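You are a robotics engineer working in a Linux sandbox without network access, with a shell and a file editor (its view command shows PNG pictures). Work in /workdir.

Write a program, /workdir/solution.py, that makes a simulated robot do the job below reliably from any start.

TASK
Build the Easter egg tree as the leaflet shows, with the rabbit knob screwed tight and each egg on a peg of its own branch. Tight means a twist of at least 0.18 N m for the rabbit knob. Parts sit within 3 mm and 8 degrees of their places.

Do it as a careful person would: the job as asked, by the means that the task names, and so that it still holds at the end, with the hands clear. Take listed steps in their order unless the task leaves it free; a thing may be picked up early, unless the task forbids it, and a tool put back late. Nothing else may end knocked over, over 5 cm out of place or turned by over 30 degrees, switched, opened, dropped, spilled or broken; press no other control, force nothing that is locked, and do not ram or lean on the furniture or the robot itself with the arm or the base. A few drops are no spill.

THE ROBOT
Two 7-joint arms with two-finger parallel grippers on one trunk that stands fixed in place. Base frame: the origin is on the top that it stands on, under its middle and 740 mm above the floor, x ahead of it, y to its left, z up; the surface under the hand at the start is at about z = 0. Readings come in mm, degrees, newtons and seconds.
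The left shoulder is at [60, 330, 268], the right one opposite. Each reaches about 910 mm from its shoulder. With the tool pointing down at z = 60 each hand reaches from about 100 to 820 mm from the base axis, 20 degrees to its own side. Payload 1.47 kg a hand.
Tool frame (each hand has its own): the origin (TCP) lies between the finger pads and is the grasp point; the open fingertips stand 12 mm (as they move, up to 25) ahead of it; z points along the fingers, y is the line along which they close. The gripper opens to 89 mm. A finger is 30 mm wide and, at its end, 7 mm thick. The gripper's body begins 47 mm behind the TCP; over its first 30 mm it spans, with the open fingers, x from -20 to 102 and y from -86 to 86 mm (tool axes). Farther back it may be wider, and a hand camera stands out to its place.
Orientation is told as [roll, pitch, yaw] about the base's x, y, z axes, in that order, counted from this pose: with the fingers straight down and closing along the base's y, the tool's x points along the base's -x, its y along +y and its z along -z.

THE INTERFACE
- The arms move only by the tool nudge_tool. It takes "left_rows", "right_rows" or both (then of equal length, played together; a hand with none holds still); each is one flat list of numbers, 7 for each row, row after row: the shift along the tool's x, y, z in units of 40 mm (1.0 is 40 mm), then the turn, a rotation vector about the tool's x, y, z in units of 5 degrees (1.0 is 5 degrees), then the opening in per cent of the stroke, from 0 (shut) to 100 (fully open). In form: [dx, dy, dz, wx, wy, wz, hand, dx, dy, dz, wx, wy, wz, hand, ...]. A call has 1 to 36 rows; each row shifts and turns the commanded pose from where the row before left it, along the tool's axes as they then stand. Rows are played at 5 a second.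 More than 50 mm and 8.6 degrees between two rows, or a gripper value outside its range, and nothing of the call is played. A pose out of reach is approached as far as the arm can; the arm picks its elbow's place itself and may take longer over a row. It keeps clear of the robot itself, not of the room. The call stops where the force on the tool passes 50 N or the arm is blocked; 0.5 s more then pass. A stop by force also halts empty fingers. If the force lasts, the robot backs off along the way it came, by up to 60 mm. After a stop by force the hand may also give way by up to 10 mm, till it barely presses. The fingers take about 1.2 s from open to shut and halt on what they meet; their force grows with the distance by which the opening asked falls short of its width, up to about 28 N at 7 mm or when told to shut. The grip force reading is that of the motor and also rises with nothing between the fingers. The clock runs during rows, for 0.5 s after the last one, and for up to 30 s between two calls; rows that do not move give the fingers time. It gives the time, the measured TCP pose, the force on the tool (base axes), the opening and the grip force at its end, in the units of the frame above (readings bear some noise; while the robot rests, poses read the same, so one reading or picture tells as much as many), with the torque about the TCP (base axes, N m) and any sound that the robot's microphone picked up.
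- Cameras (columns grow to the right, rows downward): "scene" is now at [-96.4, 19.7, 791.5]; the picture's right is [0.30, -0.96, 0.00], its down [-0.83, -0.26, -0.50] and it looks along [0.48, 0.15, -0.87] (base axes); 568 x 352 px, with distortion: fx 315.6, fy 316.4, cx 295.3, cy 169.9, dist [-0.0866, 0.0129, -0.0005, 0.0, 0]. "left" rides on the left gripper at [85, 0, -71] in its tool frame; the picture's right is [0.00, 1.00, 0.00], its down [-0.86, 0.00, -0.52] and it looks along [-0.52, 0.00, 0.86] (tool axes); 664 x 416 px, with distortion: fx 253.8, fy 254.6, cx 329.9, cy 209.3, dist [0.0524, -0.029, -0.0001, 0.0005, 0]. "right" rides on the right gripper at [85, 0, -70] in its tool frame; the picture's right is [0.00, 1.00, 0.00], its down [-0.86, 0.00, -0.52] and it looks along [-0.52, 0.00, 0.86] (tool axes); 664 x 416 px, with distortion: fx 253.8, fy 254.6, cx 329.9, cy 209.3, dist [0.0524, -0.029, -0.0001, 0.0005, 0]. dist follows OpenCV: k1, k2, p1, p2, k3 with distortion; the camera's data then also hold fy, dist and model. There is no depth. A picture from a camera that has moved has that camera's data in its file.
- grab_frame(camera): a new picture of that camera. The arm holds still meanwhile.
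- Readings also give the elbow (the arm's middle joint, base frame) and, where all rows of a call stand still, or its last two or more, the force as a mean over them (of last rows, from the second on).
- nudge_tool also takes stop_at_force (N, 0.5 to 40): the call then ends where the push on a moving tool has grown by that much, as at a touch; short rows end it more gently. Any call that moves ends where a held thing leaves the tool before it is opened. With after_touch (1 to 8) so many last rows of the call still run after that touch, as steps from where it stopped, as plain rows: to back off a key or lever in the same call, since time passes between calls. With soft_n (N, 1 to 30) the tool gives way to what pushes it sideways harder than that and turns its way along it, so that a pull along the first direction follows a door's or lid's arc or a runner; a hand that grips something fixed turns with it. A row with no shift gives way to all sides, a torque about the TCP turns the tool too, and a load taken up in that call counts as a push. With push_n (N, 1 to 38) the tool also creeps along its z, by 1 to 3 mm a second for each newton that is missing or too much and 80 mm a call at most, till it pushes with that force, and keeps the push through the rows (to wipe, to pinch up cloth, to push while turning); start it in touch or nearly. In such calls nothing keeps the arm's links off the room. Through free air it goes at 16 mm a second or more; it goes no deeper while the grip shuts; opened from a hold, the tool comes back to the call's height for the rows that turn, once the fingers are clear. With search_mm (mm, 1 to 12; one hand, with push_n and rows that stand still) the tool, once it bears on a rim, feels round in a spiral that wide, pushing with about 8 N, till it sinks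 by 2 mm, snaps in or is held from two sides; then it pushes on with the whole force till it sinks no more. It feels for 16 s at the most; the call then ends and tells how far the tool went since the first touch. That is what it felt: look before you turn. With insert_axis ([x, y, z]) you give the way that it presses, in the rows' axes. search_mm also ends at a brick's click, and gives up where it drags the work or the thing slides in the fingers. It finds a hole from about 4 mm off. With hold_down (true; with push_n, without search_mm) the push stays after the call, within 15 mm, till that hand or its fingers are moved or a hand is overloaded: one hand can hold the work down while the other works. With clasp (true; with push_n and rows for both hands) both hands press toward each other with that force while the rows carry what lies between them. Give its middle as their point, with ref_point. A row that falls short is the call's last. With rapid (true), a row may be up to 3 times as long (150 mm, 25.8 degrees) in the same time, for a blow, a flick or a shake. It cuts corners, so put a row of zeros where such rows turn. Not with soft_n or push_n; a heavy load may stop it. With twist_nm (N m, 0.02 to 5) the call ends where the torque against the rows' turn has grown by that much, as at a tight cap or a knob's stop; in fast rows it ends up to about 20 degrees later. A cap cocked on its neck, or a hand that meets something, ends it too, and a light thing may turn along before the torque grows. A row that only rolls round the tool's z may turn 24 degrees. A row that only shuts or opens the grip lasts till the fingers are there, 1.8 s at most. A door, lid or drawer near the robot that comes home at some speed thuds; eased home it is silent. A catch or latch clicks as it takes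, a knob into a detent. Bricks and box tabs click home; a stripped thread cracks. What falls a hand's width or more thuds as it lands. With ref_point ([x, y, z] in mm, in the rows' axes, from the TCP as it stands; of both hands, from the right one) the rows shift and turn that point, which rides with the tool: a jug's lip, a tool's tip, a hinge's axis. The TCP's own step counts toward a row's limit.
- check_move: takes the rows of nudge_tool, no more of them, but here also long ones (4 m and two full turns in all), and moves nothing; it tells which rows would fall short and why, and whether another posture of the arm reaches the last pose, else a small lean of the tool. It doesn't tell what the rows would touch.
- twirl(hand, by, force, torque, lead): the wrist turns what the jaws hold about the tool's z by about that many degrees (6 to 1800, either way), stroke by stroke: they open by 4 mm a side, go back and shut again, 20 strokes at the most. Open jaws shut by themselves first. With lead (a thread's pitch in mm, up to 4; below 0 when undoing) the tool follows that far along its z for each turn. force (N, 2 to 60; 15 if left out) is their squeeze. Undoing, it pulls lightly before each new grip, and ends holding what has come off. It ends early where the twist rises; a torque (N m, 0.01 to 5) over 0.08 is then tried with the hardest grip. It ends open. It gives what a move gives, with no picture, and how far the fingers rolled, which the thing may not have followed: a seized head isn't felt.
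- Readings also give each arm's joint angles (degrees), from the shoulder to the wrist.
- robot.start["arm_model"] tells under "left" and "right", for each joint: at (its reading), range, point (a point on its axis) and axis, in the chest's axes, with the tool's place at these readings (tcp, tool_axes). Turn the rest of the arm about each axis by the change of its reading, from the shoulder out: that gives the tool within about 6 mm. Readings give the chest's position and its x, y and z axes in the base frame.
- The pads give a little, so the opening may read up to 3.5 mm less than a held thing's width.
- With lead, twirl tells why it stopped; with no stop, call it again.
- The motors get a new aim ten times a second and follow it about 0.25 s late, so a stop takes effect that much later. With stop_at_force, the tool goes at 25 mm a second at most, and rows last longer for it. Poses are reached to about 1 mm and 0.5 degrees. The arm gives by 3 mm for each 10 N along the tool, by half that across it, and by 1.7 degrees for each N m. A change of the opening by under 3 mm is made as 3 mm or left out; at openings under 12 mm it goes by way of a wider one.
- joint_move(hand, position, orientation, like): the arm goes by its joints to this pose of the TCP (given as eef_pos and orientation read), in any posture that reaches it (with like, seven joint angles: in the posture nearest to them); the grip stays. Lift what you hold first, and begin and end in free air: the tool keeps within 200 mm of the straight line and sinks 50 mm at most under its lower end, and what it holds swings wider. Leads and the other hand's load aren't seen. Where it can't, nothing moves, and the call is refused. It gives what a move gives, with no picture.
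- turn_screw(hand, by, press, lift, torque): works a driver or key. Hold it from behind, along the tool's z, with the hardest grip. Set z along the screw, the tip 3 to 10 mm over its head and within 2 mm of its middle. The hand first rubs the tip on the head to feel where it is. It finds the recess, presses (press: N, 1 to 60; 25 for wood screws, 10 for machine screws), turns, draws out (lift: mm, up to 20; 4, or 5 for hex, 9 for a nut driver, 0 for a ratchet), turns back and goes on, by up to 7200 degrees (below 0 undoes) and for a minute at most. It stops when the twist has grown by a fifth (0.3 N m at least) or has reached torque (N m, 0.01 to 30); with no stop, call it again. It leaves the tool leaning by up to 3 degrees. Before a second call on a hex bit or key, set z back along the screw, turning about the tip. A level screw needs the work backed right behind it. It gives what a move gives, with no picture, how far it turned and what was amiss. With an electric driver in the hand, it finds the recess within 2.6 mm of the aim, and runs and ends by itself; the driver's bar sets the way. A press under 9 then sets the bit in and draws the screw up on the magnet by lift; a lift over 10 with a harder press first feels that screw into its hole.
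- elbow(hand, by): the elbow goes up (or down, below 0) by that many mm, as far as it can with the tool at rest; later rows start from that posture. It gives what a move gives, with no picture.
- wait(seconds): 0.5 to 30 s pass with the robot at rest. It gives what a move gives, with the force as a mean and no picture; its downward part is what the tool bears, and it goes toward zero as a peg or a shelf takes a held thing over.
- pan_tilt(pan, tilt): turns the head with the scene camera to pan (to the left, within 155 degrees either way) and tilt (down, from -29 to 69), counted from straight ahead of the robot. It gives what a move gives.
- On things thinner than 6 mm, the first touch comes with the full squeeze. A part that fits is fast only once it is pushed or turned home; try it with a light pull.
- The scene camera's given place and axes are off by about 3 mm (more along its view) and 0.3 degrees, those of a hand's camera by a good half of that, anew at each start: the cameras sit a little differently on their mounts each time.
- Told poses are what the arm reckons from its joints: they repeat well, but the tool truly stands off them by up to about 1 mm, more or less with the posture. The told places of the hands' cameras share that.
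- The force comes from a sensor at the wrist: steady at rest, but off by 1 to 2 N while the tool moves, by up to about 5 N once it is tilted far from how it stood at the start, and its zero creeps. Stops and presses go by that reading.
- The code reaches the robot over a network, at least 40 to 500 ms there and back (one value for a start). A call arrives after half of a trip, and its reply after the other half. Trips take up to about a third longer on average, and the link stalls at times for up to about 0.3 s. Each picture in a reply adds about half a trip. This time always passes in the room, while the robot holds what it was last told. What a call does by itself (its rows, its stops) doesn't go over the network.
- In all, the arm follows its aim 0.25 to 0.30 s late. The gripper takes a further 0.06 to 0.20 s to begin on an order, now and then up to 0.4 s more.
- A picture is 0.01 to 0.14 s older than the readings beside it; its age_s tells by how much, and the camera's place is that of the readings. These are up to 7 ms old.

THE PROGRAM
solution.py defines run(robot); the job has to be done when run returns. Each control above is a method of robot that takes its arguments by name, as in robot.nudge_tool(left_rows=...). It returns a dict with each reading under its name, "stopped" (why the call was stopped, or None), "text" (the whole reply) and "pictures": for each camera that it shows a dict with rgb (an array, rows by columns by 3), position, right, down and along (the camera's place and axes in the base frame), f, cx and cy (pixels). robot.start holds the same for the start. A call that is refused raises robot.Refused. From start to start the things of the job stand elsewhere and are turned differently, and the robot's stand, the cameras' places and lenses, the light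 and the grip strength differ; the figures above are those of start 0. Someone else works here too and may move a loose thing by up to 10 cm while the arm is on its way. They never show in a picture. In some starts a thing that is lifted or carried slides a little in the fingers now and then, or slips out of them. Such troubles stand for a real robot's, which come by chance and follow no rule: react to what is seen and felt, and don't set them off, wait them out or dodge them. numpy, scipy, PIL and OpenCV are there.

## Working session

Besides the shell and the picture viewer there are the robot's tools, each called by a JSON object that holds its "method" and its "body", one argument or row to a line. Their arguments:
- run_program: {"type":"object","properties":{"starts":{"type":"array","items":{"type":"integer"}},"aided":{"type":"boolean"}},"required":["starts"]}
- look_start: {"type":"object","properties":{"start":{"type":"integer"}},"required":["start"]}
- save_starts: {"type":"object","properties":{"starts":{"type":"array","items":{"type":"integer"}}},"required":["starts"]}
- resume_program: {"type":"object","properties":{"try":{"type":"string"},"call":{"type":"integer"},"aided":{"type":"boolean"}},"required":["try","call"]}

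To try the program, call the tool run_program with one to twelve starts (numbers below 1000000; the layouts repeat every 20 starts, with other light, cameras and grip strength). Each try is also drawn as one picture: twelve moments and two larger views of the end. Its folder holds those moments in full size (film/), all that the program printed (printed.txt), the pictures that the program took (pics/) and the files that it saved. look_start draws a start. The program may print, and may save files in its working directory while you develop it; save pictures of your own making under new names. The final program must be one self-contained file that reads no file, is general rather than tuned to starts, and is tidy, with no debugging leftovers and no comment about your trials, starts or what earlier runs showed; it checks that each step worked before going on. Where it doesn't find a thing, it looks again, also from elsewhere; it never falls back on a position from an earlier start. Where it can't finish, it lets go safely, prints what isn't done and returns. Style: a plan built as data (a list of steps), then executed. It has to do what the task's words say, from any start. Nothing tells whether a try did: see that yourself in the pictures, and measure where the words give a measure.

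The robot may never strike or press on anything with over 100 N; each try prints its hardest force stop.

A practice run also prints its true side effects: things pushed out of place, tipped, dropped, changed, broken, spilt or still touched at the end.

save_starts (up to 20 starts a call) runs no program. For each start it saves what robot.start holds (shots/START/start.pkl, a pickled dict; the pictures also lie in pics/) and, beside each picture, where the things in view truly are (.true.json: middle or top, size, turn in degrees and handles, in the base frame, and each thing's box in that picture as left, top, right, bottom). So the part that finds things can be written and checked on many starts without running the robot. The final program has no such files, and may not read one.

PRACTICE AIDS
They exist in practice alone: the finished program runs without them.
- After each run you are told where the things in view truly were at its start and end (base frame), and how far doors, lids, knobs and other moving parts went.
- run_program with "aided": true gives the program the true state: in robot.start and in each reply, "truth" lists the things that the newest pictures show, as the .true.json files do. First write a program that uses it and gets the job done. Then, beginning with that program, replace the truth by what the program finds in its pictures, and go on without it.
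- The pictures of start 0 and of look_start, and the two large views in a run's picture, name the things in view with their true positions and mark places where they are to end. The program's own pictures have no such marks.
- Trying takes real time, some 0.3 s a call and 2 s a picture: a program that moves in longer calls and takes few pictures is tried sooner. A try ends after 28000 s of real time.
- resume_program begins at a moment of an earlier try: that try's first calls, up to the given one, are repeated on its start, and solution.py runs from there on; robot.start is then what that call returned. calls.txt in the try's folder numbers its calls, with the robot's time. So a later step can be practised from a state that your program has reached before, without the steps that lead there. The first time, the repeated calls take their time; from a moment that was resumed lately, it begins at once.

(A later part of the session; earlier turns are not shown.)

{"method": "run_program", "body": {
  "starts": [148,149,150,151,152,153,154,155,156,157,158,163]
}}

```text
start 148: the program ran to its end; ended at 1173 s after 395 calls; force stops 0; side effects: none; picture: runs/042_start148/film.png
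truly, at the start (base frame, mm): egg tree foot middle [262.0, 208.0, 105.0], turned 169.0 degrees; longest branch middle [502.0, 405.0, 13.0], turned -2.0 degrees; wooden bead middle [245.0, -181.0, 17.0], turned 28.0 degrees; pink peg egg middle [416.0, -177.0, 25.0], turned -109.0 degrees; pink peg egg middle [380.0, -87.0, 25.0], turned -144.0 degrees; long branch middle [183.0, 480.0, 13.0], turned 38.0 degrees; wooden bead middle [359.0, 5.0, 17.0], turned 179.0 degrees; blue peg egg middle [141.0, 16.0, 25.0], turned 165.0 degrees; blue peg egg middle [461.0, 106.0, 25.0], turned 153.0 degrees; short branch middle [401.0, 324.0, 13.0], turned 1.0 degrees; wooden bead middle [622.0, -258.0, 17.0], turned 121.0 degrees; yellow peg egg middle [579.0, -109.0, 25.0], turned 28.0 degrees; yellow peg egg middle [243.0, -77.0, 25.0], turned 136.0 degrees; shortest branch middle [461.0, 478.0, 13.0], turned -24.0 degrees; purple peg egg middle [430.0, -260.0, 25.0], turned -92.0 degrees; purple peg egg middle [353.0, -252.0, 25.0], turned 179.0 degrees
truly, at the end (base frame, mm): egg tree foot middle [301.0, 185.0, 105.0], turned -167.0 degrees; longest branch middle [301.0, 185.0, 52.0], turned -167.0 degrees; wooden bead middle [300.0, 186.0, 119.0], turned 175.0 degrees; pink peg egg middle [413.0, 211.0, 79.0], turned -65.0 degrees; pink peg egg middle [190.0, 159.0, 79.0], turned -100.0 degrees; long branch middle [300.0, 186.0, 100.0], turned -78.0 degrees; wooden bead middle [301.0, 185.0, 71.0], turned -169.0 degrees; blue peg egg middle [281.0, 277.0, 127.0], turned -92.0 degrees; blue peg egg middle [321.0, 93.0, 127.0], turned 135.0 degrees; short branch middle [300.0, 186.0, 148.0], turned 12.0 degrees; wooden bead middle [300.0, 185.0, 167.0], turned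 176.0 degrees; yellow peg egg middle [369.0, 200.0, 175.0], turned 86.0 degrees; yellow peg egg middle [232.0, 171.0, 175.0], turned 149.0 degrees; shortest branch middle [301.0, 186.0, 196.0], turned -79.0 degrees; purple peg egg middle [291.0, 235.0, 222.0], turned -36.0 degrees; purple peg egg middle [311.0, 136.0, 222.0], turned -153.0 degrees
Done: survey
Done: site foot
Done: make room
Done: put on longest branch
Done: put on bead
Done: put on long branch
Done: put on bead
Done: put on short branch
Done: put on bead
Done: put on shortest branch
Done: screw on rabbit knob
Done: put on pink egg
Done: put on pink egg
Done: put on blue egg
Setback in step 'put on blue egg': there is no clear way for the right hand
Done: site foot
Done: make room
Done: put on blue egg
Done: put on yellow egg
Done: put on yellow egg
Done: put on purple egg
Done: put on purple egg
Done: inspect

start 149: the program ran to its end; ended at 1253 s after 454 calls; force stops 0; side effects: none; picture: runs/042_start149/film.png
truly, at the start (base frame, mm): egg tree foot middle [350.0, -34.0, 105.0], turned -89.0 degrees; longest branch middle [316.0, 200.0, 13.0], turned 5.0 degrees; wooden bead middle [228.0, -279.0, 17.0], turned 27.0 degrees; pink peg egg middle [499.0, -315.0, 25.0], turned 131.0 degrees; pink peg egg middle [335.0, -215.0, 25.0], turned 126.0 degrees; long branch middle [475.0, 408.0, 13.0], turned -35.0 degrees; wooden bead middle [432.0, -247.0, 17.0], turned -162.0 degrees; blue peg egg middle [150.0, -71.0, 25.0], turned 46.0 degrees; blue peg egg middle [261.0, -175.0, 25.0], turned 94.0 degrees; short branch middle [166.0, 49.0, 13.0], turned 28.0 degrees; wooden bead middle [462.0, -415.0, 17.0], turned 102.0 degrees; yellow peg egg middle [232.0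, -86.0, 25.0], turned 54.0 degrees; yellow peg egg middle [382.0, -432.0, 25.0], turned 71.0 degrees; shortest branch middle [429.0, 270.0, 13.0], turned 176.0 degrees; purple peg egg middle [159.0, -333.0, 25.0], turned -158.0 degrees; purple peg egg middle [360.0, -338.0, 25.0], turned 77.0 degrees
truly, at the end (base frame, mm): egg tree foot middle [350.0, -36.0, 105.0], turned -90.0 degrees; longest branch middle [350.0, -37.0, 52.0], turned 90.0 degrees; wooden bead middle [351.0, -37.0, 71.0], turned 102.0 degrees; pink peg egg middle [351.0, -151.0, 79.0], turned 162.0 degrees; pink peg egg middle [350.0, 79.0, 79.0], turned -97.0 degrees; long branch middle [350.0, -36.0, 100.0], turned 0.0 degrees; wooden bead middle [350.0, -36.0, 119.0], turned -163.0 degrees; blue peg egg middle [444.0, -36.0, 127.0], turned 89.0 degrees; blue peg egg middle [256.0, -35.0, 127.0], turned 94.0 degrees; short branch middle [349.0, -36.0, 148.0], turned 90.0 degrees; wooden bead middle [349.0, -36.0, 167.0], turned 161.0 degrees; yellow peg egg middle [349.0, -106.0, 175.0], turned 70.0 degrees; yellow peg egg middle [350.0, 34.0, 175.0], turned 145.0 degrees; shortest branch middle [350.0, -36.0, 196.0], turned 178.0 degrees; purple peg egg middle [400.0, -37.0, 222.0], turned -114.0 degrees; purple peg egg middle [301.0, -34.0, 222.0], turned 120.0 degrees
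Done: survey
Done: site foot
Done: make room
Done: put on longest branch
Done: put on bead
Done: put on long branch
Done: put on bead
Done: put on short branch
Done: put on bead
Done: put on shortest branch
Done: screw on rabbit knob
Done: put on pink egg
Done: put on pink egg
Done: put on blue egg
Done: put on blue egg
Done: put on yellow egg
Done: put on yellow egg
Done: put on purple egg
Setback in step 'put on purple egg': the left hand did not arrive: stopped in row 3 (left hand): the arm was blocked (arm near the robot's body); the commanded pose is now the measured one
Done: site foot
Done: make room
Setback in step 'put on purple egg': the hand touched something beside the purple egg
Done: site foot
Done: make room
Setback in step 'put on purple egg': the right hand did not arrive: stopped in row 3 (right hand): the arm was blocked (arm near the robot's body); the commanded pose is now the measured one
Done: site foot
Done: make room
Setback in step 'put on purple egg': the hand touched something beside the purple egg
Done: site foot
Done: make room
Setback in step 'put on purple egg': the right hand did not arrive: out of reach
Done: site foot
Done: make room
Done: put on purple egg
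Done: inspect

start 150: the program ran to its end; ended at 1031 s after 389 calls; force stops 0; side effects: none; picture: runs/042_start150/film.png
truly, at the start (base frame, mm): egg tree foot middle [323.0, -6.0, 105.0], turned -89.0 degrees; longest branch middle [282.0, 257.0, 13.0], turned -2.0 degrees; wooden bead middle [432.0, -244.0, 17.0], turned -4.0 degrees; pink peg egg middle [115.0, -124.0, 25.0], turned -93.0 degrees; pink peg egg middle [255.0, -357.0, 25.0], turned 51.0 degrees; long branch middle [321.0, 482.0, 13.0], turned 107.0 degrees; wooden bead middle [115.0, -14.0, 17.0], turned 162.0 degrees; blue peg egg middle [238.0, -428.0, 25.0], turned 124.0 degrees; blue peg egg middle [418.0, -414.0, 25.0], turned 120.0 degrees; short branch middle [353.0, 180.0, 13.0], turned 0.0 degrees; wooden bead middle [43.0, -181.0, 17.0], turned 10.0 degrees; yellow peg egg middle [436.0, -103.0, 25.0], turned -20.0 degrees; yellow peg egg middle [357.0, -174.0, 25.0], turned -53.0 degrees; shortest branch middle [384.0, 312.0, 13.0], turned 0.0 degrees; purple peg egg middle [292.0, -198.0, 25.0], turned -77.0 degrees; purple peg egg middle [380.0, -314.0, 25.0], turned 21.0 degrees
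truly, at the end (base frame, mm): egg tree foot middle [320.0, -6.0, 105.0], turned -90.0 degrees; longest branch middle [320.0, -6.0, 52.0], turned 90.0 degrees; pink peg egg middle [321.0, 109.0, 79.0], turned -46.0 degrees; pink peg egg middle [320.0, -121.0, 79.0], turned -86.0 degrees; long branch middle [320.0, -7.0, 100.0], turned 179.0 degrees; blue peg egg middle [415.0, -7.0, 127.0], turned -179.0 degrees; blue peg egg middle [226.0, -5.0, 127.0], turned -165.0 degrees; short branch middle [321.0, -7.0, 148.0], turned -91.0 degrees; wooden bead middle [321.0, -6.0, 167.0], turned 48.0 degrees; yellow peg egg middle [322.0, 63.0, 175.0], turned -10.0 degrees; yellow peg egg middle [320.0, -76.0, 175.0], turned -84.0 degrees; shortest branch middle [320.0, -6.0, 196.0], turned -3.0 degrees; purple peg egg middle [270.0, -3.0, 222.0], turned -32.0 degrees; purple peg egg middle [370.0, -8.0, 222.0], turned 64.0 degrees; rabbit knob middle [320.0, -6.0, 227.0], turned 3.0 degrees
Done: survey
Done: site foot
Done: make room
Done: put on longest branch
Done: put on bead
Setback in step 'put on long branch': the long branch is not where it was seen
Done: site foot
Done: make room
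Done: put on long branch
Done: put on bead
Done: put on short branch
Done: put on bead
Setback in step 'put on shortest branch': the shortest branch slipped out of the left hand
Done: site foot
Done: make room
Done: put on shortest branch
Done: screw on rabbit knob
Done: put on pink egg
Done: put on pink egg
Done: put on blue egg
Done: put on blue egg
Done: put on yellow egg
Done: put on yellow egg
Done: put on purple egg
Done: put on purple egg
Done: inspect

start 151: the program ran to its end; ended at 1028 s after 378 calls; force stops 0; side effects: none; picture: runs/042_start151/film.png
truly, at the start (base frame, mm): egg tree foot middle [228.0, 157.0, 105.0], turned -47.0 degrees; longest branch middle [430.0, 421.0, 13.0], turned 2.0 degrees; wooden bead middle [418.0, 69.0, 17.0], turned -78.0 degrees; pink peg egg middle [189.0, -190.0, 25.0], turned -151.0 degrees; pink peg egg middle [435.0, -103.0, 25.0], turned 121.0 degrees; long branch middle [273.0, 619.0, 13.0], turned -56.0 degrees; wooden bead middle [179.0, -51.0, 17.0], turned 29.0 degrees; blue peg egg middle [173.0, -116.0, 25.0], turned -107.0 degrees; blue peg egg middle [486.0, 28.0, 25.0], turned 175.0 degrees; short branch middle [293.0, 366.0, 13.0], turned -2.0 degrees; wooden bead middle [385.0, -32.0, 17.0], turned -167.0 degrees; yellow peg egg middle [426.0, 167.0, 25.0], turned -69.0 degrees; yellow peg egg middle [527.0, -190.0, 25.0], turned 79.0 degrees; shortest branch middle [350.0, 480.0, 13.0], turned 5.0 degrees; purple peg egg middle [322.0, -45.0, 25.0], turned -9.0 degrees; purple peg egg middle [413.0, -302.0, 25.0], turned 155.0 degrees
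truly, at the end (base frame, mm): egg tree foot middle [266.0, 140.0, 105.0], turned -72.0 degrees; longest branch middle [266.0, 140.0, 52.0], turned -72.0 degrees; wooden bead middle [266.0, 140.0, 71.0], turned -93.0 degrees; pink peg egg middle [302.0, 31.0, 79.0], turned 167.0 degrees; pink peg egg middle [230.0, 250.0, 79.0], turned 169.0 degrees; long branch middle [266.0, 140.0, 100.0], turned -163.0 degrees; blue peg egg middle [356.0, 168.0, 127.0], turned -61.0 degrees; blue peg egg middle [176.0, 113.0, 127.0], turned -151.0 degrees; short branch middle [266.0, 140.0, 148.0], turned -73.0 degrees; wooden bead middle [267.0, 140.0, 119.0], turned 165.0 degrees; yellow peg egg middle [286.0, 73.0, 175.0], turned -106.0 degrees; yellow peg egg middle [246.0, 206.0, 175.0], turned 143.0 degrees; shortest branch middle [266.0, 140.0, 196.0], turned 17.0 degrees; purple peg egg middle [218.0, 126.0, 222.0], turned -35.0 degrees; purple peg egg middle [313.0, 154.0, 222.0], turned -158.0 degrees; rabbit knob middle [266.0, 140.0, 227.0], turned -131.0 degrees
Done: survey
Done: site foot
Done: make room
Done: put on longest branch
Done: put on bead
Done: put on long branch
Done: put on bead
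Done: put on short branch
Done: put on bead
Done: put on shortest branch
Done: screw on rabbit knob
Done: put on pink egg
Done: put on pink egg
Done: put on blue egg
Done: put on blue egg
Done: put on yellow egg
Setback in step 'put on yellow egg': the yellow egg is not where it was seen
Done: site foot
Done: make room
Done: put on yellow egg
Done: put on purple egg
Done: put on purple egg
Done: inspect

start 152: the program ran to its end; ended at 1126 s after 423 calls; force stops 0; side effects: none; picture: runs/042_start152/film.png
truly, at the start (base frame, mm): egg tree foot middle [388.0, -130.0, 105.0], turned -92.0 degrees; longest branch middle [415.0, 127.0, 13.0], turned 0.0 degrees; wooden bead middle [248.0, -268.0, 17.0], turned -85.0 degrees; pink peg egg middle [230.0, -111.0, 25.0], turned -147.0 degrees; pink peg egg middle [395.0, -297.0, 25.0], turned 146.0 degrees; long branch middle [372.0, 333.0, 13.0], turned 112.0 degrees; wooden bead middle [390.0, -497.0, 17.0], turned -6.0 degrees; blue peg egg middle [533.0, -410.0, 25.0], turned 56.0 degrees; blue peg egg middle [178.0, -231.0, 25.0], turned 56.0 degrees; short branch middle [346.0, 61.0, 13.0], turned 2.0 degrees; wooden bead middle [510.0, -581.0, 17.0], turned 90.0 degrees; yellow peg egg middle [495.0, -316.0, 25.0], turned -4.0 degrees; yellow peg egg middle [504.0, -520.0, 25.0], turned 52.0 degrees; shortest branch middle [398.0, 191.0, 13.0], turned -5.0 degrees; purple peg egg middle [499.0, -114.0, 25.0], turned -155.0 degrees; purple peg egg middle [413.0, -571.0, 25.0], turned -139.0 degrees
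truly, at the end (base frame, mm): egg tree foot middle [387.0, -130.0, 105.0], turned -92.0 degrees; longest branch middle [386.0, -130.0, 52.0], turned -92.0 degrees; wooden bead middle [386.0, -130.0, 119.0], turned -58.0 degrees; pink peg egg middle [382.0, -244.0, 79.0], turned -135.0 degrees; pink peg egg middle [391.0, -15.0, 79.0], turned -95.0 degrees; long branch middle [386.0, -129.0, 100.0], turned 177.0 degrees; wooden bead middle [386.0, -130.0, 71.0], turned 36.0 degrees; blue peg egg middle [481.0, -134.0, 127.0], turned 53.0 degrees; blue peg egg middle [293.0, -126.0, 127.0], turned -91.0 degrees; short branch middle [387.0, -129.0, 148.0], turned 87.0 degrees; wooden bead middle [387.0, -130.0, 167.0], turned -153.0 degrees; yellow peg egg middle [383.0, -199.0, 175.0], turned 10.0 degrees; yellow peg egg middle [391.0, -59.0, 175.0], turned 124.0 degrees; shortest branch middle [387.0, -129.0, 196.0], turned -4.0 degrees; purple peg egg middle [437.0, -132.0, 222.0], turned 104.0 degrees; purple peg egg middle [336.0, -126.0, 222.0], turned -65.0 degrees
Done: survey
Done: site foot
Setback in step 'make room': the purple egg slipped out of the right hand
Done: site foot
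Setback in step 'make room': the purple egg lies otherwise than it seemed
Done: site foot
Done: make room
Done: put on longest branch
Done: put on bead
Done: put on long branch
Done: put on bead
Done: put on short branch
Done: put on bead
Setback in step 'put on shortest branch': the fingers did not close on the shortest branch
Done: site foot
Done: make room
Done: put on shortest branch
Done: screw on rabbit knob
Done: put on pink egg
Done: put on pink egg
Done: put on blue egg
Done: put on blue egg
Done: put on yellow egg
Done: put on yellow egg
Done: put on purple egg
Setback in step 'put on purple egg': the purple egg lies otherwise than it seemed
Done: site foot
Done: make room
Done: put on purple egg
Done: inspect

start 153: the program ran to its end; ended at 1169 s after 370 calls; force stops 0; side effects: none; picture: runs/042_start153/film.png
truly, at the start (base frame, mm): egg tree foot middle [339.0, -15.0, 105.0], turned -102.0 degrees; longest branch middle [433.0, 275.0, 13.0], turned -180.0 degrees; wooden bead middle [364.0, -268.0, 17.0], turned -108.0 degrees; pink peg egg middle [319.0, -456.0, 25.0], turned -101.0 degrees; pink peg egg middle [355.0, -204.0, 25.0], turned 91.0 degrees; long branch middle [520.0, 483.0, 13.0], turned 144.0 degrees; wooden bead middle [455.0, -303.0, 17.0], turned -105.0 degrees; blue peg egg middle [458.0, -442.0, 25.0], turned 48.0 degrees; blue peg egg middle [472.0, -67.0, 25.0], turned 10.0 degrees; short branch middle [284.0, 204.0, 13.0], turned 163.0 degrees; wooden bead middle [646.0, -306.0, 17.0], turned 91.0 degrees; yellow peg egg middle [205.0, -235.0, 25.0], turned 163.0 degrees; yellow peg egg middle [354.0, -352.0, 25.0], turned 4.0 degrees; shortest branch middle [450.0, 207.0, 13.0], turned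 -1.0 degrees; purple peg egg middle [207.0, -430.0, 25.0], turned 30.0 degrees; purple peg egg middle [440.0, -208.0, 25.0], turned 164.0 degrees
truly, at the end (base frame, mm): egg tree foot middle [338.0, -14.0, 105.0], turned -103.0 degrees; longest branch middle [338.0, -14.0, 52.0], turned 77.0 degrees; pink peg egg middle [313.0, -127.0, 79.0], turned -144.0 degrees; pink peg egg middle [363.0, 99.0, 79.0], turned 138.0 degrees; long branch middle [338.0, -14.0, 100.0], turned 167.0 degrees; blue peg egg middle [429.0, -36.0, 127.0], turned 103.0 degrees; blue peg egg middle [246.0, 8.0, 127.0], turned -124.0 degrees; short branch middle [338.0, -13.0, 148.0], turned 76.0 degrees; wooden bead middle [339.0, -13.0, 167.0], turned 137.0 degrees; yellow peg egg middle [355.0, 55.0, 175.0], turned -165.0 degrees; yellow peg egg middle [321.0, -82.0, 175.0], turned 51.0 degrees; shortest branch middle [338.0, -13.0, 196.0], turned -14.0 degrees; purple peg egg middle [387.0, -25.0, 222.0], turned 75.0 degrees; purple peg egg middle [290.0, -1.0, 222.0], turned -163.0 degrees; rabbit knob middle [338.0, -14.0, 227.0], turned -60.0 degrees
Done: survey
Done: site foot
Done: make room
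Done: put on longest branch
Done: put on bead
Done: put on long branch
Done: put on bead
Done: put on short branch
Done: put on bead
Done: put on shortest branch
Done: screw on rabbit knob
Done: put on pink egg
Done: put on pink egg
Done: put on blue egg
Setback in step 'put on blue egg': the fingers did not close on the blue egg
Done: site foot
Done: make room
Done: put on blue egg
Done: put on yellow egg
Done: put on yellow egg
Done: put on purple egg
Done: put on purple egg
Done: inspect

start 154: the program ran to its end; ended at 970 s after 367 calls; force stops 0; side effects: none; picture: runs/042_start154/film.png
truly, at the start (base frame, mm): egg tree foot middle [324.0, 116.0, 105.0], turned -13.0 degrees; longest branch middle [345.0, 331.0, 13.0], turned -9.0 degrees; wooden bead middle [332.0, -14.0, 17.0], turned -100.0 degrees; pink peg egg middle [429.0, -68.0, 25.0], turned -134.0 degrees; pink peg egg middle [225.0, -358.0, 25.0], turned -84.0 degrees; wooden bead middle [480.0, -237.0, 17.0], turned -30.0 degrees; blue peg egg middle [302.0, -373.0, 25.0], turned 49.0 degrees; blue peg egg middle [567.0, -222.0, 25.0], turned 58.0 degrees; short branch middle [241.0, 258.0, 13.0], turned 177.0 degrees; wooden bead middle [262.0, -155.0, 17.0], turned -22.0 degrees; yellow peg egg middle [180.0, -38.0, 25.0], turned -132.0 degrees; yellow peg egg middle [296.0, -299.0, 25.0], turned 131.0 degrees; shortest branch middle [328.0, 627.0, 13.0], turned 88.0 degrees; purple peg egg middle [386.0, -215.0, 25.0], turned 141.0 degrees; purple peg egg middle [190.0, -170.0, 25.0], turned 89.0 degrees; rabbit knob middle [396.0, 244.0, 15.0], turned -169.0 degrees
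truly, at the end (base frame, mm): egg tree foot middle [323.0, 116.0, 105.0], turned -12.0 degrees; longest branch middle [323.0, 116.0, 52.0], turned -12.0 degrees; wooden bead middle [323.0, 116.0, 71.0], turned -64.0 degrees; pink peg egg middle [210.0, 141.0, 79.0], turned -87.0 degrees; pink peg egg middle [435.0, 91.0, 79.0], turned -129.0 degrees; long branch middle [324.0, 117.0, 100.0], turned -103.0 degrees; wooden bead middle [322.0, 117.0, 167.0], turned 15.0 degrees; blue peg egg middle [344.0, 208.0, 127.0], turned -8.0 degrees; blue peg egg middle [302.0, 25.0, 127.0], turned 90.0 degrees; short branch middle [323.0, 117.0, 148.0], turned 166.0 degrees; wooden bead middle [324.0, 117.0, 119.0], turned 9.0 degrees; yellow peg egg middle [256.0, 133.0, 175.0], turned -99.0 degrees; yellow peg egg middle [392.0, 100.0, 175.0], turned 162.0 degrees; shortest branch middle [323.0, 116.0, 196.0], turned 75.0 degrees; purple peg egg middle [336.0, 164.0, 222.0], turned 172.0 degrees; purple peg egg middle [309.0, 68.0, 222.0], turned 121.0 degrees
Done: survey
Done: site foot
Done: make room
Done: put on longest branch
Done: put on bead
Done: put on long branch
Done: put on bead
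Done: put on short branch
Done: put on bead
Done: put on shortest branch
Done: screw on rabbit knob
Done: put on pink egg
Done: put on pink egg
Done: put on blue egg
Done: put on blue egg
Done: put on yellow egg
Done: put on yellow egg
Done: put on purple egg
Done: put on purple egg
Done: inspect

start 155: the program ran to its end; ended at 1147 s after 383 calls; force stops 0; side effects: none; picture: runs/042_start155/film.png
truly, at the start (base frame, mm): egg tree foot middle [305.0, 89.0, 105.0], turned -9.0 degrees; longest branch middle [423.0, 312.0, 13.0], turned -2.0 degrees; wooden bead middle [168.0, -221.0, 17.0], turned -10.0 degrees; pink peg egg middle [475.0, -39.0, 25.0], turned 152.0 degrees; pink peg egg middle [446.0, -149.0, 25.0], turned -92.0 degrees; long branch middle [198.0, 512.0, 13.0], turned -171.0 degrees; wooden bead middle [458.0, 63.0, 17.0], turned 125.0 degrees; blue peg egg middle [232.0, -135.0, 25.0], turned 4.0 degrees; blue peg egg middle [521.0, -302.0, 25.0], turned 40.0 degrees; short branch middle [367.0, 228.0, 13.0], turned -180.0 degrees; wooden bead middle [315.0, -134.0, 17.0], turned -82.0 degrees; yellow peg egg middle [325.0, -50.0, 25.0], turned -71.0 degrees; yellow peg egg middle [579.0, -233.0, 25.0], turned 36.0 degrees; shortest branch middle [420.0, 370.0, 13.0], turned 5.0 degrees; purple peg egg middle [374.0, -339.0, 25.0], turned 164.0 degrees; purple peg egg middle [357.0, -408.0, 25.0], turned -121.0 degrees
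truly, at the end (base frame, mm): egg tree foot middle [304.0, 90.0, 105.0], turned -10.0 degrees; longest branch middle [304.0, 90.0, 52.0], turned -10.0 degrees; wooden bead middle [304.0, 90.0, 167.0], turned 23.0 degrees; pink peg egg middle [191.0, 110.0, 79.0], turned -157.0 degrees; pink peg egg middle [418.0, 70.0, 79.0], turned -72.0 degrees; long branch middle [304.0, 90.0, 100.0], turned 79.0 degrees; wooden bead middle [303.0, 91.0, 71.0], turned 129.0 degrees; blue peg egg middle [287.0, -2.0, 127.0], turned 10.0 degrees; blue peg egg middle [321.0, 183.0, 127.0], turned 105.0 degrees; short branch middle [304.0, 90.0, 148.0], turned 169.0 degrees; wooden bead middle [304.0, 90.0, 119.0], turned -109.0 degrees; yellow peg egg middle [372.0, 77.0, 175.0], turned -39.0 degrees; yellow peg egg middle [235.0, 102.0, 175.0], turned 100.0 degrees; shortest branch middle [304.0, 90.0, 196.0], turned -102.0 degrees; purple peg egg middle [294.0, 41.0, 222.0], turned -145.0 degrees; purple peg egg middle [314.0, 139.0, 222.0], turned -44.0 degrees
Done: survey
Done: site foot
Done: make room
Done: put on longest branch
Done: put on bead
Done: put on long branch
Done: put on bead
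Done: put on short branch
Done: put on bead
Done: put on shortest branch
Done: screw on rabbit knob
Done: put on pink egg
Done: put on pink egg
Done: put on blue egg
Done: put on blue egg
Done: put on yellow egg
Done: put on yellow egg
Done: put on purple egg
Done: put on purple egg
Done: inspect

start 156: the program ran to its end; ended at 1094 s after 371 calls; force stops 0; side effects: none; picture: runs/042_start156/film.png
truly, at the start (base frame, mm): egg tree foot middle [383.0, -145.0, 105.0], turned -92.0 degrees; longest branch middle [298.0, 144.0, 13.0], turned 0.0 degrees; wooden bead middle [341.0, -286.0, 17.0], turned -174.0 degrees; pink peg egg middle [230.0, -177.0, 25.0], turned 115.0 degrees; pink peg egg middle [256.0, -350.0, 25.0], turned 28.0 degrees; long branch middle [551.0, 261.0, 13.0], turned 15.0 degrees; wooden bead middle [200.0, -462.0, 17.0], turned -134.0 degrees; blue peg egg middle [331.0, -468.0, 25.0], turned -53.0 degrees; blue peg egg middle [403.0, -396.0, 25.0], turned 72.0 degrees; short branch middle [380.0, 70.0, 13.0], turned 9.0 degrees; wooden bead middle [493.0, -360.0, 17.0], turned 119.0 degrees; yellow peg egg middle [468.0, -293.0, 25.0], turned 55.0 degrees; yellow peg egg middle [467.0, -581.0, 25.0], turned 42.0 degrees; shortest branch middle [430.0, -2.0, 13.0], turned -13.0 degrees; purple peg egg middle [392.0, -551.0, 25.0], turned 46.0 degrees; purple peg egg middle [588.0, -529.0, 25.0], turned 29.0 degrees
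truly, at the end (base frame, mm): egg tree foot middle [381.0, -144.0, 105.0], turned -92.0 degrees; longest branch middle [380.0, -143.0, 52.0], turned -92.0 degrees; wooden bead middle [381.0, -144.0, 167.0], turned -133.0 degrees; pink peg egg middle [376.0, -259.0, 79.0], turned 130.0 degrees; pink peg egg middle [385.0, -29.0, 79.0], turned 58.0 degrees; long branch middle [381.0, -144.0, 100.0], turned -3.0 degrees; wooden bead middle [380.0, -144.0, 119.0], turned -77.0 degrees; blue peg egg middle [475.0, -148.0, 127.0], turned -11.0 degrees; blue peg egg middle [286.0, -139.0, 127.0], turned 174.0 degrees; short branch middle [381.0, -143.0, 148.0], turned -93.0 degrees; wooden bead middle [380.0, -143.0, 71.0], turned 161.0 degrees; yellow peg egg middle [385.0, -74.0, 175.0], turned 98.0 degrees; yellow peg egg middle [377.0, -213.0, 175.0], turned 100.0 degrees; shortest branch middle [380.0, -144.0, 196.0], turned -4.0 degrees; purple peg egg middle [330.0, -140.0, 223.0], turned 105.0 degrees; purple peg egg middle [431.0, -147.0, 223.0], turned 70.0 degrees
Done: survey
Done: site foot
Done: make room
Done: put on longest branch
Done: put on bead
Done: put on long branch
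Done: put on bead
Done: put on short branch
Done: put on bead
Done: put on shortest branch
Done: screw on rabbit knob
Done: put on pink egg
Done: put on pink egg
Done: put on blue egg
Done: put on blue egg
Done: put on yellow egg
Done: put on yellow egg
Done: put on purple egg
Done: put on purple egg
Done: inspect

start 157: the program ran to its end; ended at 975 s after 347 calls; force stops 0; side effects: none; picture: runs/042_start157/film.png
truly, at the start (base frame, mm): egg tree foot middle [416.0, 85.0, 105.0], turned -66.0 degrees; longest branch middle [490.0, 329.0, 13.0], turned 178.0 degrees; wooden bead middle [503.0, -311.0, 17.0], turned 124.0 degrees; pink peg egg middle [269.0, -61.0, 25.0], turned -166.0 degrees; pink peg egg middle [433.0, -282.0, 25.0], turned 105.0 degrees; long branch middle [274.0, 477.0, 13.0], turned -165.0 degrees; wooden bead middle [259.0, -166.0, 17.0], turned -21.0 degrees; blue peg egg middle [430.0, -128.0, 25.0], turned 102.0 degrees; blue peg egg middle [420.0, -205.0, 25.0], turned -6.0 degrees; short branch middle [193.0, 226.0, 13.0], turned -68.0 degrees; wooden bead middle [133.0, -237.0, 17.0], turned 76.0 degrees; yellow peg egg middle [483.0, -210.0, 25.0], turned 162.0 degrees; yellow peg egg middle [578.0, -254.0, 25.0], turned -128.0 degrees; shortest branch middle [489.0, 470.0, 13.0], turned 89.0 degrees; purple peg egg middle [494.0, -141.0, 25.0], turned 71.0 degrees; purple peg egg middle [313.0, -383.0, 25.0], turned -180.0 degrees
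truly, at the end (base frame, mm): egg tree foot middle [416.0, 86.0, 105.0], turned -67.0 degrees; longest branch middle [417.0, 85.0, 52.0], turned 113.0 degrees; wooden bead middle [416.0, 85.0, 167.0], turned 174.0 degrees; pink peg egg middle [372.0, 192.0, 79.0], turned -113.0 degrees; pink peg egg middle [462.0, -21.0, 79.0], turned 129.0 degrees; long branch middle [417.0, 85.0, 100.0], turned -157.0 degrees; wooden bead middle [416.0, 86.0, 71.0], turned 18.0 degrees; blue peg egg middle [331.0, 49.0, 127.0], turned 111.0 degrees; blue peg egg middle [504.0, 122.0, 127.0], turned 14.0 degrees; short branch middle [417.0, 86.0, 148.0], turned -68.0 degrees; wooden bead middle [417.0, 86.0, 119.0], turned 112.0 degrees; yellow peg egg middle [390.0, 150.0, 175.0], turned -173.0 degrees; yellow peg egg middle [443.0, 21.0, 175.0], turned -91.0 degrees; shortest branch middle [416.0, 86.0, 196.0], turned 22.0 degrees; purple peg egg middle [369.0, 67.0, 222.0], turned 63.0 degrees; purple peg egg middle [462.0, 105.0, 222.0], turned -128.0 degrees
Done: survey
Done: site foot
Done: make room
Done: put on longest branch
Done: put on bead
Done: put on long branch
Done: put on bead
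Done: put on short branch
Done: put on bead
Done: put on shortest branch
Done: screw on rabbit knob
Done: put on pink egg
Done: put on pink egg
Done: put on blue egg
Done: put on blue egg
Done: put on yellow egg
Done: put on yellow egg
Done: put on purple egg
Done: put on purple egg
Done: inspect

start 158: the program ran to its end; ended at 1092 s after 394 calls; force stops 0; side effects: none; picture: runs/042_start158/film.png
truly, at the start (base frame, mm): egg tree foot middle [408.0, -123.0, 105.0], turned -89.0 degrees; longest branch middle [318.0, 100.0, 13.0], turned -178.0 degrees; wooden bead middle [298.0, -182.0, 17.0], turned 116.0 degrees; pink peg egg middle [338.0, -441.0, 25.0], turned -171.0 degrees; pink peg egg middle [453.0, -535.0, 25.0], turned -77.0 degrees; long branch middle [378.0, 201.0, 13.0], turned -20.0 degrees; wooden bead middle [414.0, -618.0, 17.0], turned 176.0 degrees; blue peg egg middle [217.0, -370.0, 25.0], turned 33.0 degrees; blue peg egg middle [360.0, -275.0, 25.0], turned -76.0 degrees; short branch middle [359.0, 35.0, 13.0], turned -8.0 degrees; wooden bead middle [254.0, -114.0, 17.0], turned -119.0 degrees; yellow peg egg middle [278.0, -280.0, 25.0], turned 118.0 degrees; yellow peg egg middle [343.0, -358.0, 25.0], turned 179.0 degrees; shortest branch middle [432.0, 314.0, 13.0], turned 170.0 degrees; purple peg egg middle [179.0, -196.0, 25.0], turned -92.0 degrees; purple peg egg middle [261.0, -543.0, 25.0], turned -67.0 degrees
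truly, at the end (base frame, mm): egg tree foot middle [406.0, -125.0, 105.0], turned -90.0 degrees; longest branch middle [406.0, -125.0, 52.0], turned 89.0 degrees; wooden bead middle [407.0, -125.0, 167.0], turned 146.0 degrees; pink peg egg middle [406.0, -240.0, 79.0], turned -145.0 degrees; pink peg egg middle [408.0, -10.0, 79.0], turned -1.0 degrees; long branch middle [406.0, -125.0, 100.0], turned -1.0 degrees; wooden bead middle [406.0, -125.0, 119.0], turned -125.0 degrees; blue peg egg middle [500.0, -127.0, 127.0], turned 31.0 degrees; blue peg egg middle [312.0, -124.0, 127.0], turned -84.0 degrees; short branch middle [407.0, -125.0, 148.0], turned -91.0 degrees; wooden bead middle [405.0, -125.0, 71.0], turned -139.0 degrees; yellow peg egg middle [409.0, -55.0, 175.0], turned 133.0 degrees; yellow peg egg middle [406.0, -195.0, 175.0], turned -157.0 degrees; shortest branch middle [407.0, -125.0, 196.0], turned 178.0 degrees; purple peg egg middle [356.0, -123.0, 223.0], turned -62.0 degrees; purple peg egg middle [456.0, -126.0, 223.0], turned 6.0 degrees
Done: survey
Done: site foot
Done: make room
Done: put on longest branch
Done: put on bead
Done: put on long branch
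Done: put on bead
Done: put on short branch
Done: put on bead
Done: put on shortest branch
Done: screw on rabbit knob
Setback in step 'put on pink egg': the pink egg is not where it was seen
Done: site foot
Done: make room
Done: put on pink egg
Done: put on pink egg
Done: put on blue egg
Done: put on blue egg
Done: put on yellow egg
Done: put on yellow egg
Done: put on purple egg
Done: put on purple egg
Done: inspect

start 163: the program ran to its end; ended at 997 s after 368 calls; force stops 0; side effects: none; picture: runs/042_start163/film.png
truly, at the start (base frame, mm): egg tree foot middle [282.0, 106.0, 105.0], turned 94.0 degrees; longest branch middle [389.0, 312.0, 13.0], turned 0.0 degrees; wooden bead middle [315.0, -87.0, 17.0], turned -93.0 degrees; pink peg egg middle [220.0, -151.0, 25.0], turned -4.0 degrees; pink peg egg middle [434.0, -119.0, 25.0], turned -157.0 degrees; long branch middle [415.0, 502.0, 13.0], turned 161.0 degrees; wooden bead middle [448.0, -318.0, 17.0], turned 115.0 degrees; blue peg egg middle [115.0, -184.0, 25.0], turned 121.0 degrees; blue peg egg middle [414.0, 125.0, 25.0], turned 175.0 degrees; short branch middle [393.0, 253.0, 13.0], turned -8.0 degrees; wooden bead middle [359.0, -371.0, 17.0], turned 47.0 degrees; yellow peg egg middle [370.0, -273.0, 25.0], turned 175.0 degrees; yellow peg egg middle [493.0, -56.0, 25.0], turned 88.0 degrees; shortest branch middle [279.0, 387.0, 13.0], turned -23.0 degrees; purple peg egg middle [414.0, 37.0, 25.0], turned 126.0 degrees; purple peg egg middle [121.0, -101.0, 25.0], turned -152.0 degrees
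truly, at the end (base frame, mm): egg tree foot middle [280.0, 105.0, 105.0], turned 93.0 degrees; longest branch middle [280.0, 104.0, 52.0], turned -87.0 degrees; wooden bead middle [281.0, 105.0, 71.0], turned -92.0 degrees; pink peg egg middle [286.0, -11.0, 79.0], turned 15.0 degrees; pink peg egg middle [274.0, 220.0, 79.0], turned -109.0 degrees; long branch middle [281.0, 105.0, 100.0], turned -178.0 degrees; wooden bead middle [280.0, 105.0, 119.0], turned 178.0 degrees; blue peg egg middle [375.0, 108.0, 127.0], turned 151.0 degrees; blue peg egg middle [186.0, 101.0, 127.0], turned -48.0 degrees; short branch middle [281.0, 105.0, 148.0], turned -89.0 degrees; wooden bead middle [280.0, 105.0, 167.0], turned 121.0 degrees; yellow peg egg middle [282.0, 34.0, 175.0], turned 175.0 degrees; yellow peg egg middle [279.0, 175.0, 175.0], turned 107.0 degrees; shortest branch middle [281.0, 105.0, 196.0], turned 1.0 degrees; purple peg egg middle [230.0, 105.0, 222.0], turned 160.0 degrees; purple peg egg middle [331.0, 105.0, 222.0], turned -107.0 degrees
Done: survey
Done: site foot
Done: make room
Done: put on longest branch
Done: put on bead
Done: put on long branch
Done: put on bead
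Done: put on short branch
Done: put on bead
Done: put on shortest branch
Setback in step 'screw on rabbit knob': the rabbit knob is not where it was seen
Done: site foot
Done: make room
Done: screw on rabbit knob
Done: put on pink egg
Done: put on pink egg
Done: put on blue egg
Done: put on blue egg
Done: put on yellow egg
Done: put on yellow egg
Done: put on purple egg
Done: put on purple egg
Done: inspect
```

```bash
cd /workdir/dev; cat plan_new.txt | cut -c1-260; cat ../runs/042_start149/printed.txt | tail -30; ls ../runs/042_start149
```

```text
start 0 18 s
  SHIFT knob [225 111] -> [255   2] r c=8.5 off=12 lean=35 roll=25>30 J3=41 10.2s
start 1 14 s
  SHIFT knob [ 305 -306] -> [180 -60] l c=1.5 off=19 lean=90 roll=118>133 3.9s
  SHIFT knob [180 -60] -> [194 -46] l c=10.3 off=-20 lean=-65 roll=-46>-65 0.7s
start 2 214 s
  SHIFT early knob [429  74] -> [505 327] l c=6.2 off=19 lean=90 roll=-97>-90 5.9s
bead: l c=5.3 off=11 lean=41 roll=79>49 8.6s SLOW
  SHIFT shortest branch [212 419] -> [252 275] r c=11.7 off=-15 lean=-40 roll=17>8 aside=135 104.0s
  SHIFT knob [ -41 -573] -> [228 218] r c=8.0 off=-18 lean=-100 roll=-163>-133 aside=135 56.1s
  SHIFT knob [230 215] -> [316 326] r c=9.8 off=-20 lean=-65 roll=-132>-24 4.6s
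start 3 14 s
  SHIFT knob [ 465 -258] -> [ 510 -252] r c=5.2 off=-18 lean=-55 roll=12>95 3.1s
start 4 13 s
  SHIFT knob [ 355 -163] -> [ 421 -220] r c=8.6 off=-18 lean=-55 roll=-109>-77 3.3s
start 5 21 s
  SHIFT knob [ 451 -157] -> [172 -80] l c=6.0 off=-18 lean=-55 roll=-104>-90 1.4s
start 6 23 s
  SHIFT early bead [488 -24] -> [ 280 -135] l c=0.6 off=0 lean=-0 roll=2>5 3.1s
  SHIFT knob [203 -52] -> [ 148 -110] l c=5.8 off=-18 lean=-55 roll=32>-101 3.6s
start 7 21 s
  SHIFT early bead [500 139] -> [180 165] r c=1.4 off=0 lean=-0 roll=107>104 1.1s
  SHIFT early knob [450 -53] -> [460 -91] l c=8.5 off=-20 lean=-65 roll=-3>-59 J3=43 0.8s
start 8 20 s
  SHIFT foot [262 208] 169 room 67 -> [298 187] 13 room 144 r c=0.6 off=0 lean=-0 roll=-80>-52 J3=-0
  SHIFT early knob [258  79] -> [480 -91] l c=9.0 off=-19 lean=-60 roll=-42>-45 4.1s
longest branch: l c=10.8 off=76 lean=-0 roll=166>35 0.2s
blue egg: l c=5.3 off=3 lean=10 roll=30>101 8.2s SLOW
start 9 23 s
  SHIFT knob [ 226 -413] -> [318 252] l c=11.8 off=-19 lean=-60 roll=168>152 aside=135 4.6s
start 10 16 s
  SHIFT early knob [183  78] -> [475 457] l c=6.5 off=-18 lean=-55 roll=-25>-92 4.6s
start 11 14 s
  SHIFT foot [228 157] -47 room 59 -> [264 136] -71 room 121 r c=0.8 off=0 lean=-0 roll=-118>-137 J3=0
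  SHIFT knob [ 313 -312] -> [392 303] r c=6.0 off=-18 lean=-55 roll=6>73 3.2s
start 12 67 s
  SHIFT early knob [300   0] -> [250 298] r c=6.8 off=-18 lean=-55 roll=-52>2 5.1s
  SHIFT early purple egg [ 499 -114] -> [205  40] r c=1.5 off=0 lean=-0 roll=14>6 2.2s
blue egg: r c=2.2 off=3 lean=10 roll=6>-12 18.6s SLOW
blue egg: l c=2.9 off=3 lean=10 roll=44>-104 aside=135 12.3s SLOW
start 13 35 s
  SHIFT knob [  52 -204] -> [ 164 -119] l c=7.5 off=12 lean=35 roll=-82>32 7.0s
purple egg: none
start 14 45 s
  SHIFT early knob [411 247] -> [ 367 -113] r c=8.6 off=12 lean=35 roll=-47>-50 15.4s
start 15 17 s
  SHIFT early bead [458  63] -> [405 -85] r c=0.5 off=0 lean=-0 roll=-10>-5 0.6s
  SHIFT knob [492 167] -> [455 340] l c=0.9 off=19 lean=90 roll=60>59 2.1s
  SHIFT knob [455 340] -> [455 358] l c=5.7 off=-18 lean=-55 roll=-119>-94 1.8s
start 16 18 s
  SHIFT early knob [300   0] -> [325 248] r c=5.2 off=-18 lean=-55 roll=-52>10 3.3s
start 17 17 s
  SHIFT knob [235  25] -> [ 223 -180] l c=5.3 off=-19 lean=-60 roll=-94>-93 3.8s
start 18 38 s
  SHIFT knob [ 441 -381] -> [277  65] r c=3.7 off=18 lean=80 roll=-70>-61 10.3s
  SHIFT knob [280  65] -> [298 165] r c=4.6 off=-18 lean=-55 roll=117>116 1.5s
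start 19 42 s
  SHIFT early knob [388 -71] -> [ 239 -370] l c=5.5 off=-18 lean=-55 roll=-58>-44 1.7s
  SHIFT knob [ 230 -385] -> [ 331 -355] l c=3.2 off=-5 lean=-15 roll=-44>-37 aside=135 16.4s
Done: put on long branch
Done: put on bead
Done: put on short branch
Done: put on bead
Done: put on shortest branch
Done: screw on rabbit knob
Done: put on pink egg
Done: put on pink egg
Done: put on blue egg
Done: put on blue egg
Done: put on yellow egg
Done: put on yellow egg
Done: put on purple egg
Setback in step 'put on purple egg': the left hand did not arrive: stopped in row 3 (left hand): the arm was blocked (arm near the robot's body); the commanded pose is now the measured one
Done: site foot
Done: make room
Setback in step 'put on purple egg': the hand touched something beside the purple egg
Done: site foot
Done: make room
Setback in step 'put on purple egg': the right hand did not arrive: stopped in row 3 (right hand): the arm was blocked (arm near the robot's body); the commanded pose is now the measured one
Done: site foot
Done: make room
Setback in step 'put on purple egg': the hand touched something beside the purple egg
Done: site foot
Done: make room
Setback in step 'put on purple egg': the right hand did not arrive: out of reach
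Done: site foot
Done: make room
Done: put on purple egg
Done: inspect
calls.txt
film
film.png
pics
printed.txt
solution.py
```

View /workdir/runs/042_start149/film.png

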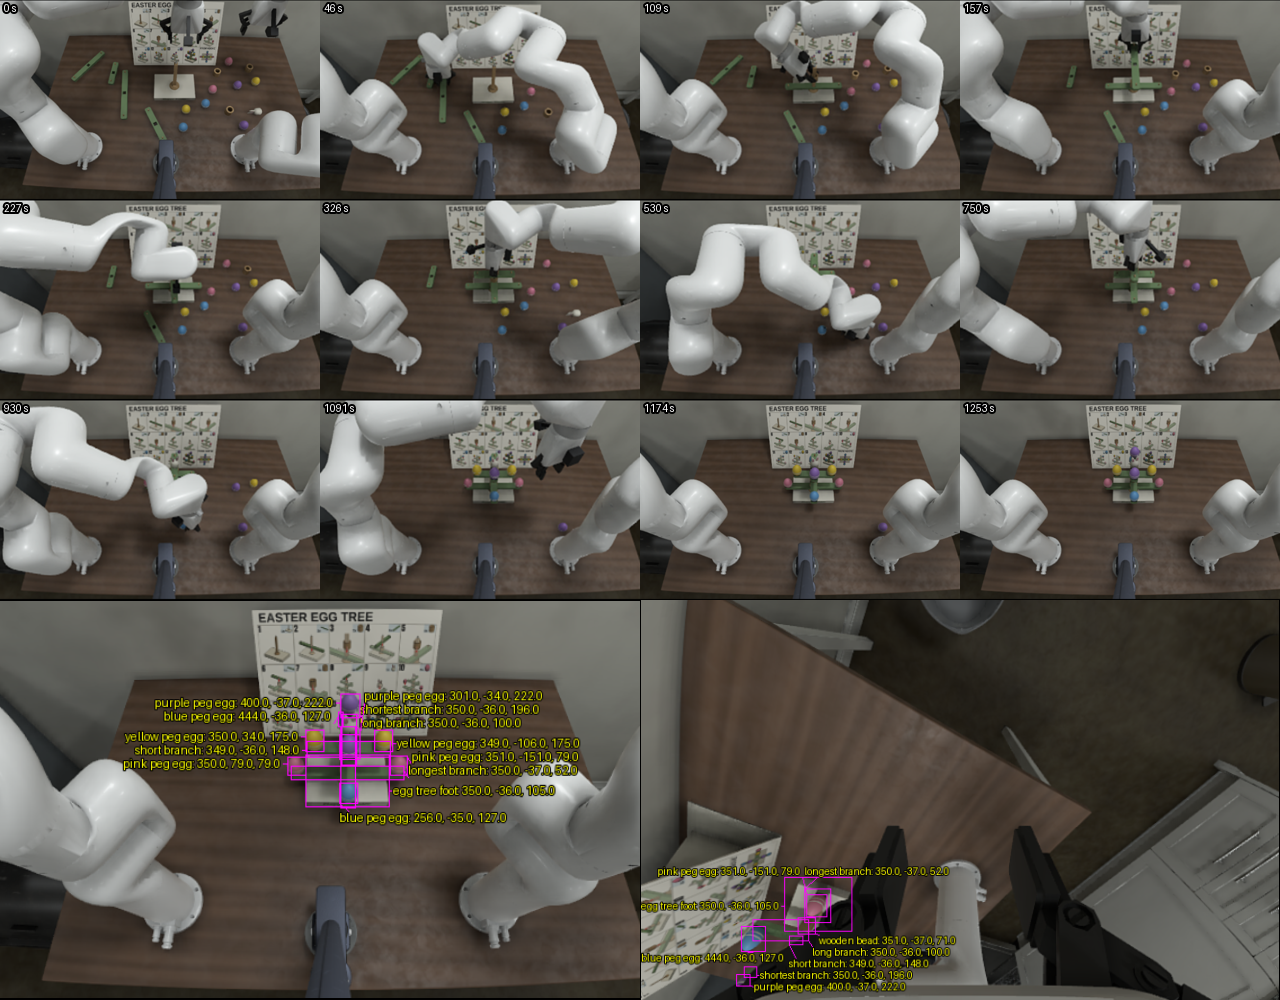

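```bash
cd /workdir/runs/042_start149; awk '{print substr($0,1,230)}' calls.txt | sed -n '345,440p'
```

```text
345 1015.8 s nudge_tool
346 1020.5 s nudge_tool
347 1022.0 s nudge_tool
348 1023.5 s nudge_tool
349 1023.6 s grab_frame
350 1028.5 s nudge_tool
351 1031.7 s joint_move
352 1033.8 s joint_move
353 1036.9 s nudge_tool
354 1038.7 s nudge_tool
355 1038.8 s grab_frame
356 1041.5 s nudge_tool
357 1044.6 s nudge_tool
358 1046.3 s nudge_tool
359 1048.0 s nudge_tool
360 1053.2 s nudge_tool
361 1053.3 s grab_frame
362 1054.6 s nudge_tool
363 1056.4 s nudge_tool
364 1061.1 s nudge_tool
365 1062.6 s nudge_tool
366 1064.1 s nudge_tool
367 1064.2 s grab_frame
368 1067.5 s nudge_tool
369 1070.1 s joint_move
370 1073.2 s joint_move
371 1076.7 s joint_move
372 1081.4 s nudge_tool
373 1083.1 s nudge_tool
374 1083.3 s grab_frame
375 1085.4 s nudge_tool
376 1085.5 s grab_frame
377 1090.7 s nudge_tool
378 1094.8 s joint_move
379 1097.9 s joint_move
380 1099.0 s pan_tilt
381 1099.1 s grab_frame
382 1103.2 s joint_move
383 1107.7 s nudge_tool
384 1109.4 s nudge_tool
385 1109.6 s grab_frame
386 1111.5 s nudge_tool
387 1112.6 s nudge_tool
388 1112.7 s grab_frame
389 1118.0 s nudge_tool
390 1120.8 s joint_move
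391 1122.0 s pan_tilt
392 1122.1 s grab_frame
393 1126.3 s joint_move
394 1130.8 s nudge_tool
395 1132.5 s nudge_tool
396 1132.7 s grab_frame
397 1134.8 s nudge_tool
398 1134.9 s grab_frame
399 1139.9 s nudge_tool
400 1142.0 s joint_move
401 1143.1 s pan_tilt
402 1143.2 s grab_frame
403 1147.2 s joint_move
404 1151.3 s joint_move
405 1156.0 s nudge_tool
406 1157.8 s nudge_tool
407 1157.9 s grab_frame
408 1159.8 s nudge_tool
409 1161.1 s nudge_tool
410 1161.2 s grab_frame
411 1166.6 s nudge_tool
412 1170.3 s joint_move
413 1172.6 s joint_move
414 1173.8 s pan_tilt
415 1173.9 s grab_frame
416 1177.2 s joint_move
417 1181.8 s nudge_tool
418 1183.5 s nudge_tool
419 1183.6 s grab_frame
420 1186.2 s nudge_tool
421 1189.3 s nudge_tool
422 1191.6 s nudge_tool
423 1192.5 s nudge_tool
424 1193.6 s nudge_tool
425 1193.7 s grab_frame
426 1197.6 s nudge_tool
427 1197.7 s grab_frame
428 1202.6 s nudge_tool
429 1204.1 s nudge_tool
430 1205.8 s nudge_tool
431 1209.2 s nudge_tool
432 1212.3 s joint_move
433 1213.5 s pan_tilt
434 1213.7 s grab_frame
435 1217.8 s joint_move
436 1221.2 s nudge_tool
437 1222.9 s nudge_tool
438 1223.0 s grab_frame
439 1225.0 s nudge_tool
440 1228.1 s nudge_tool
```

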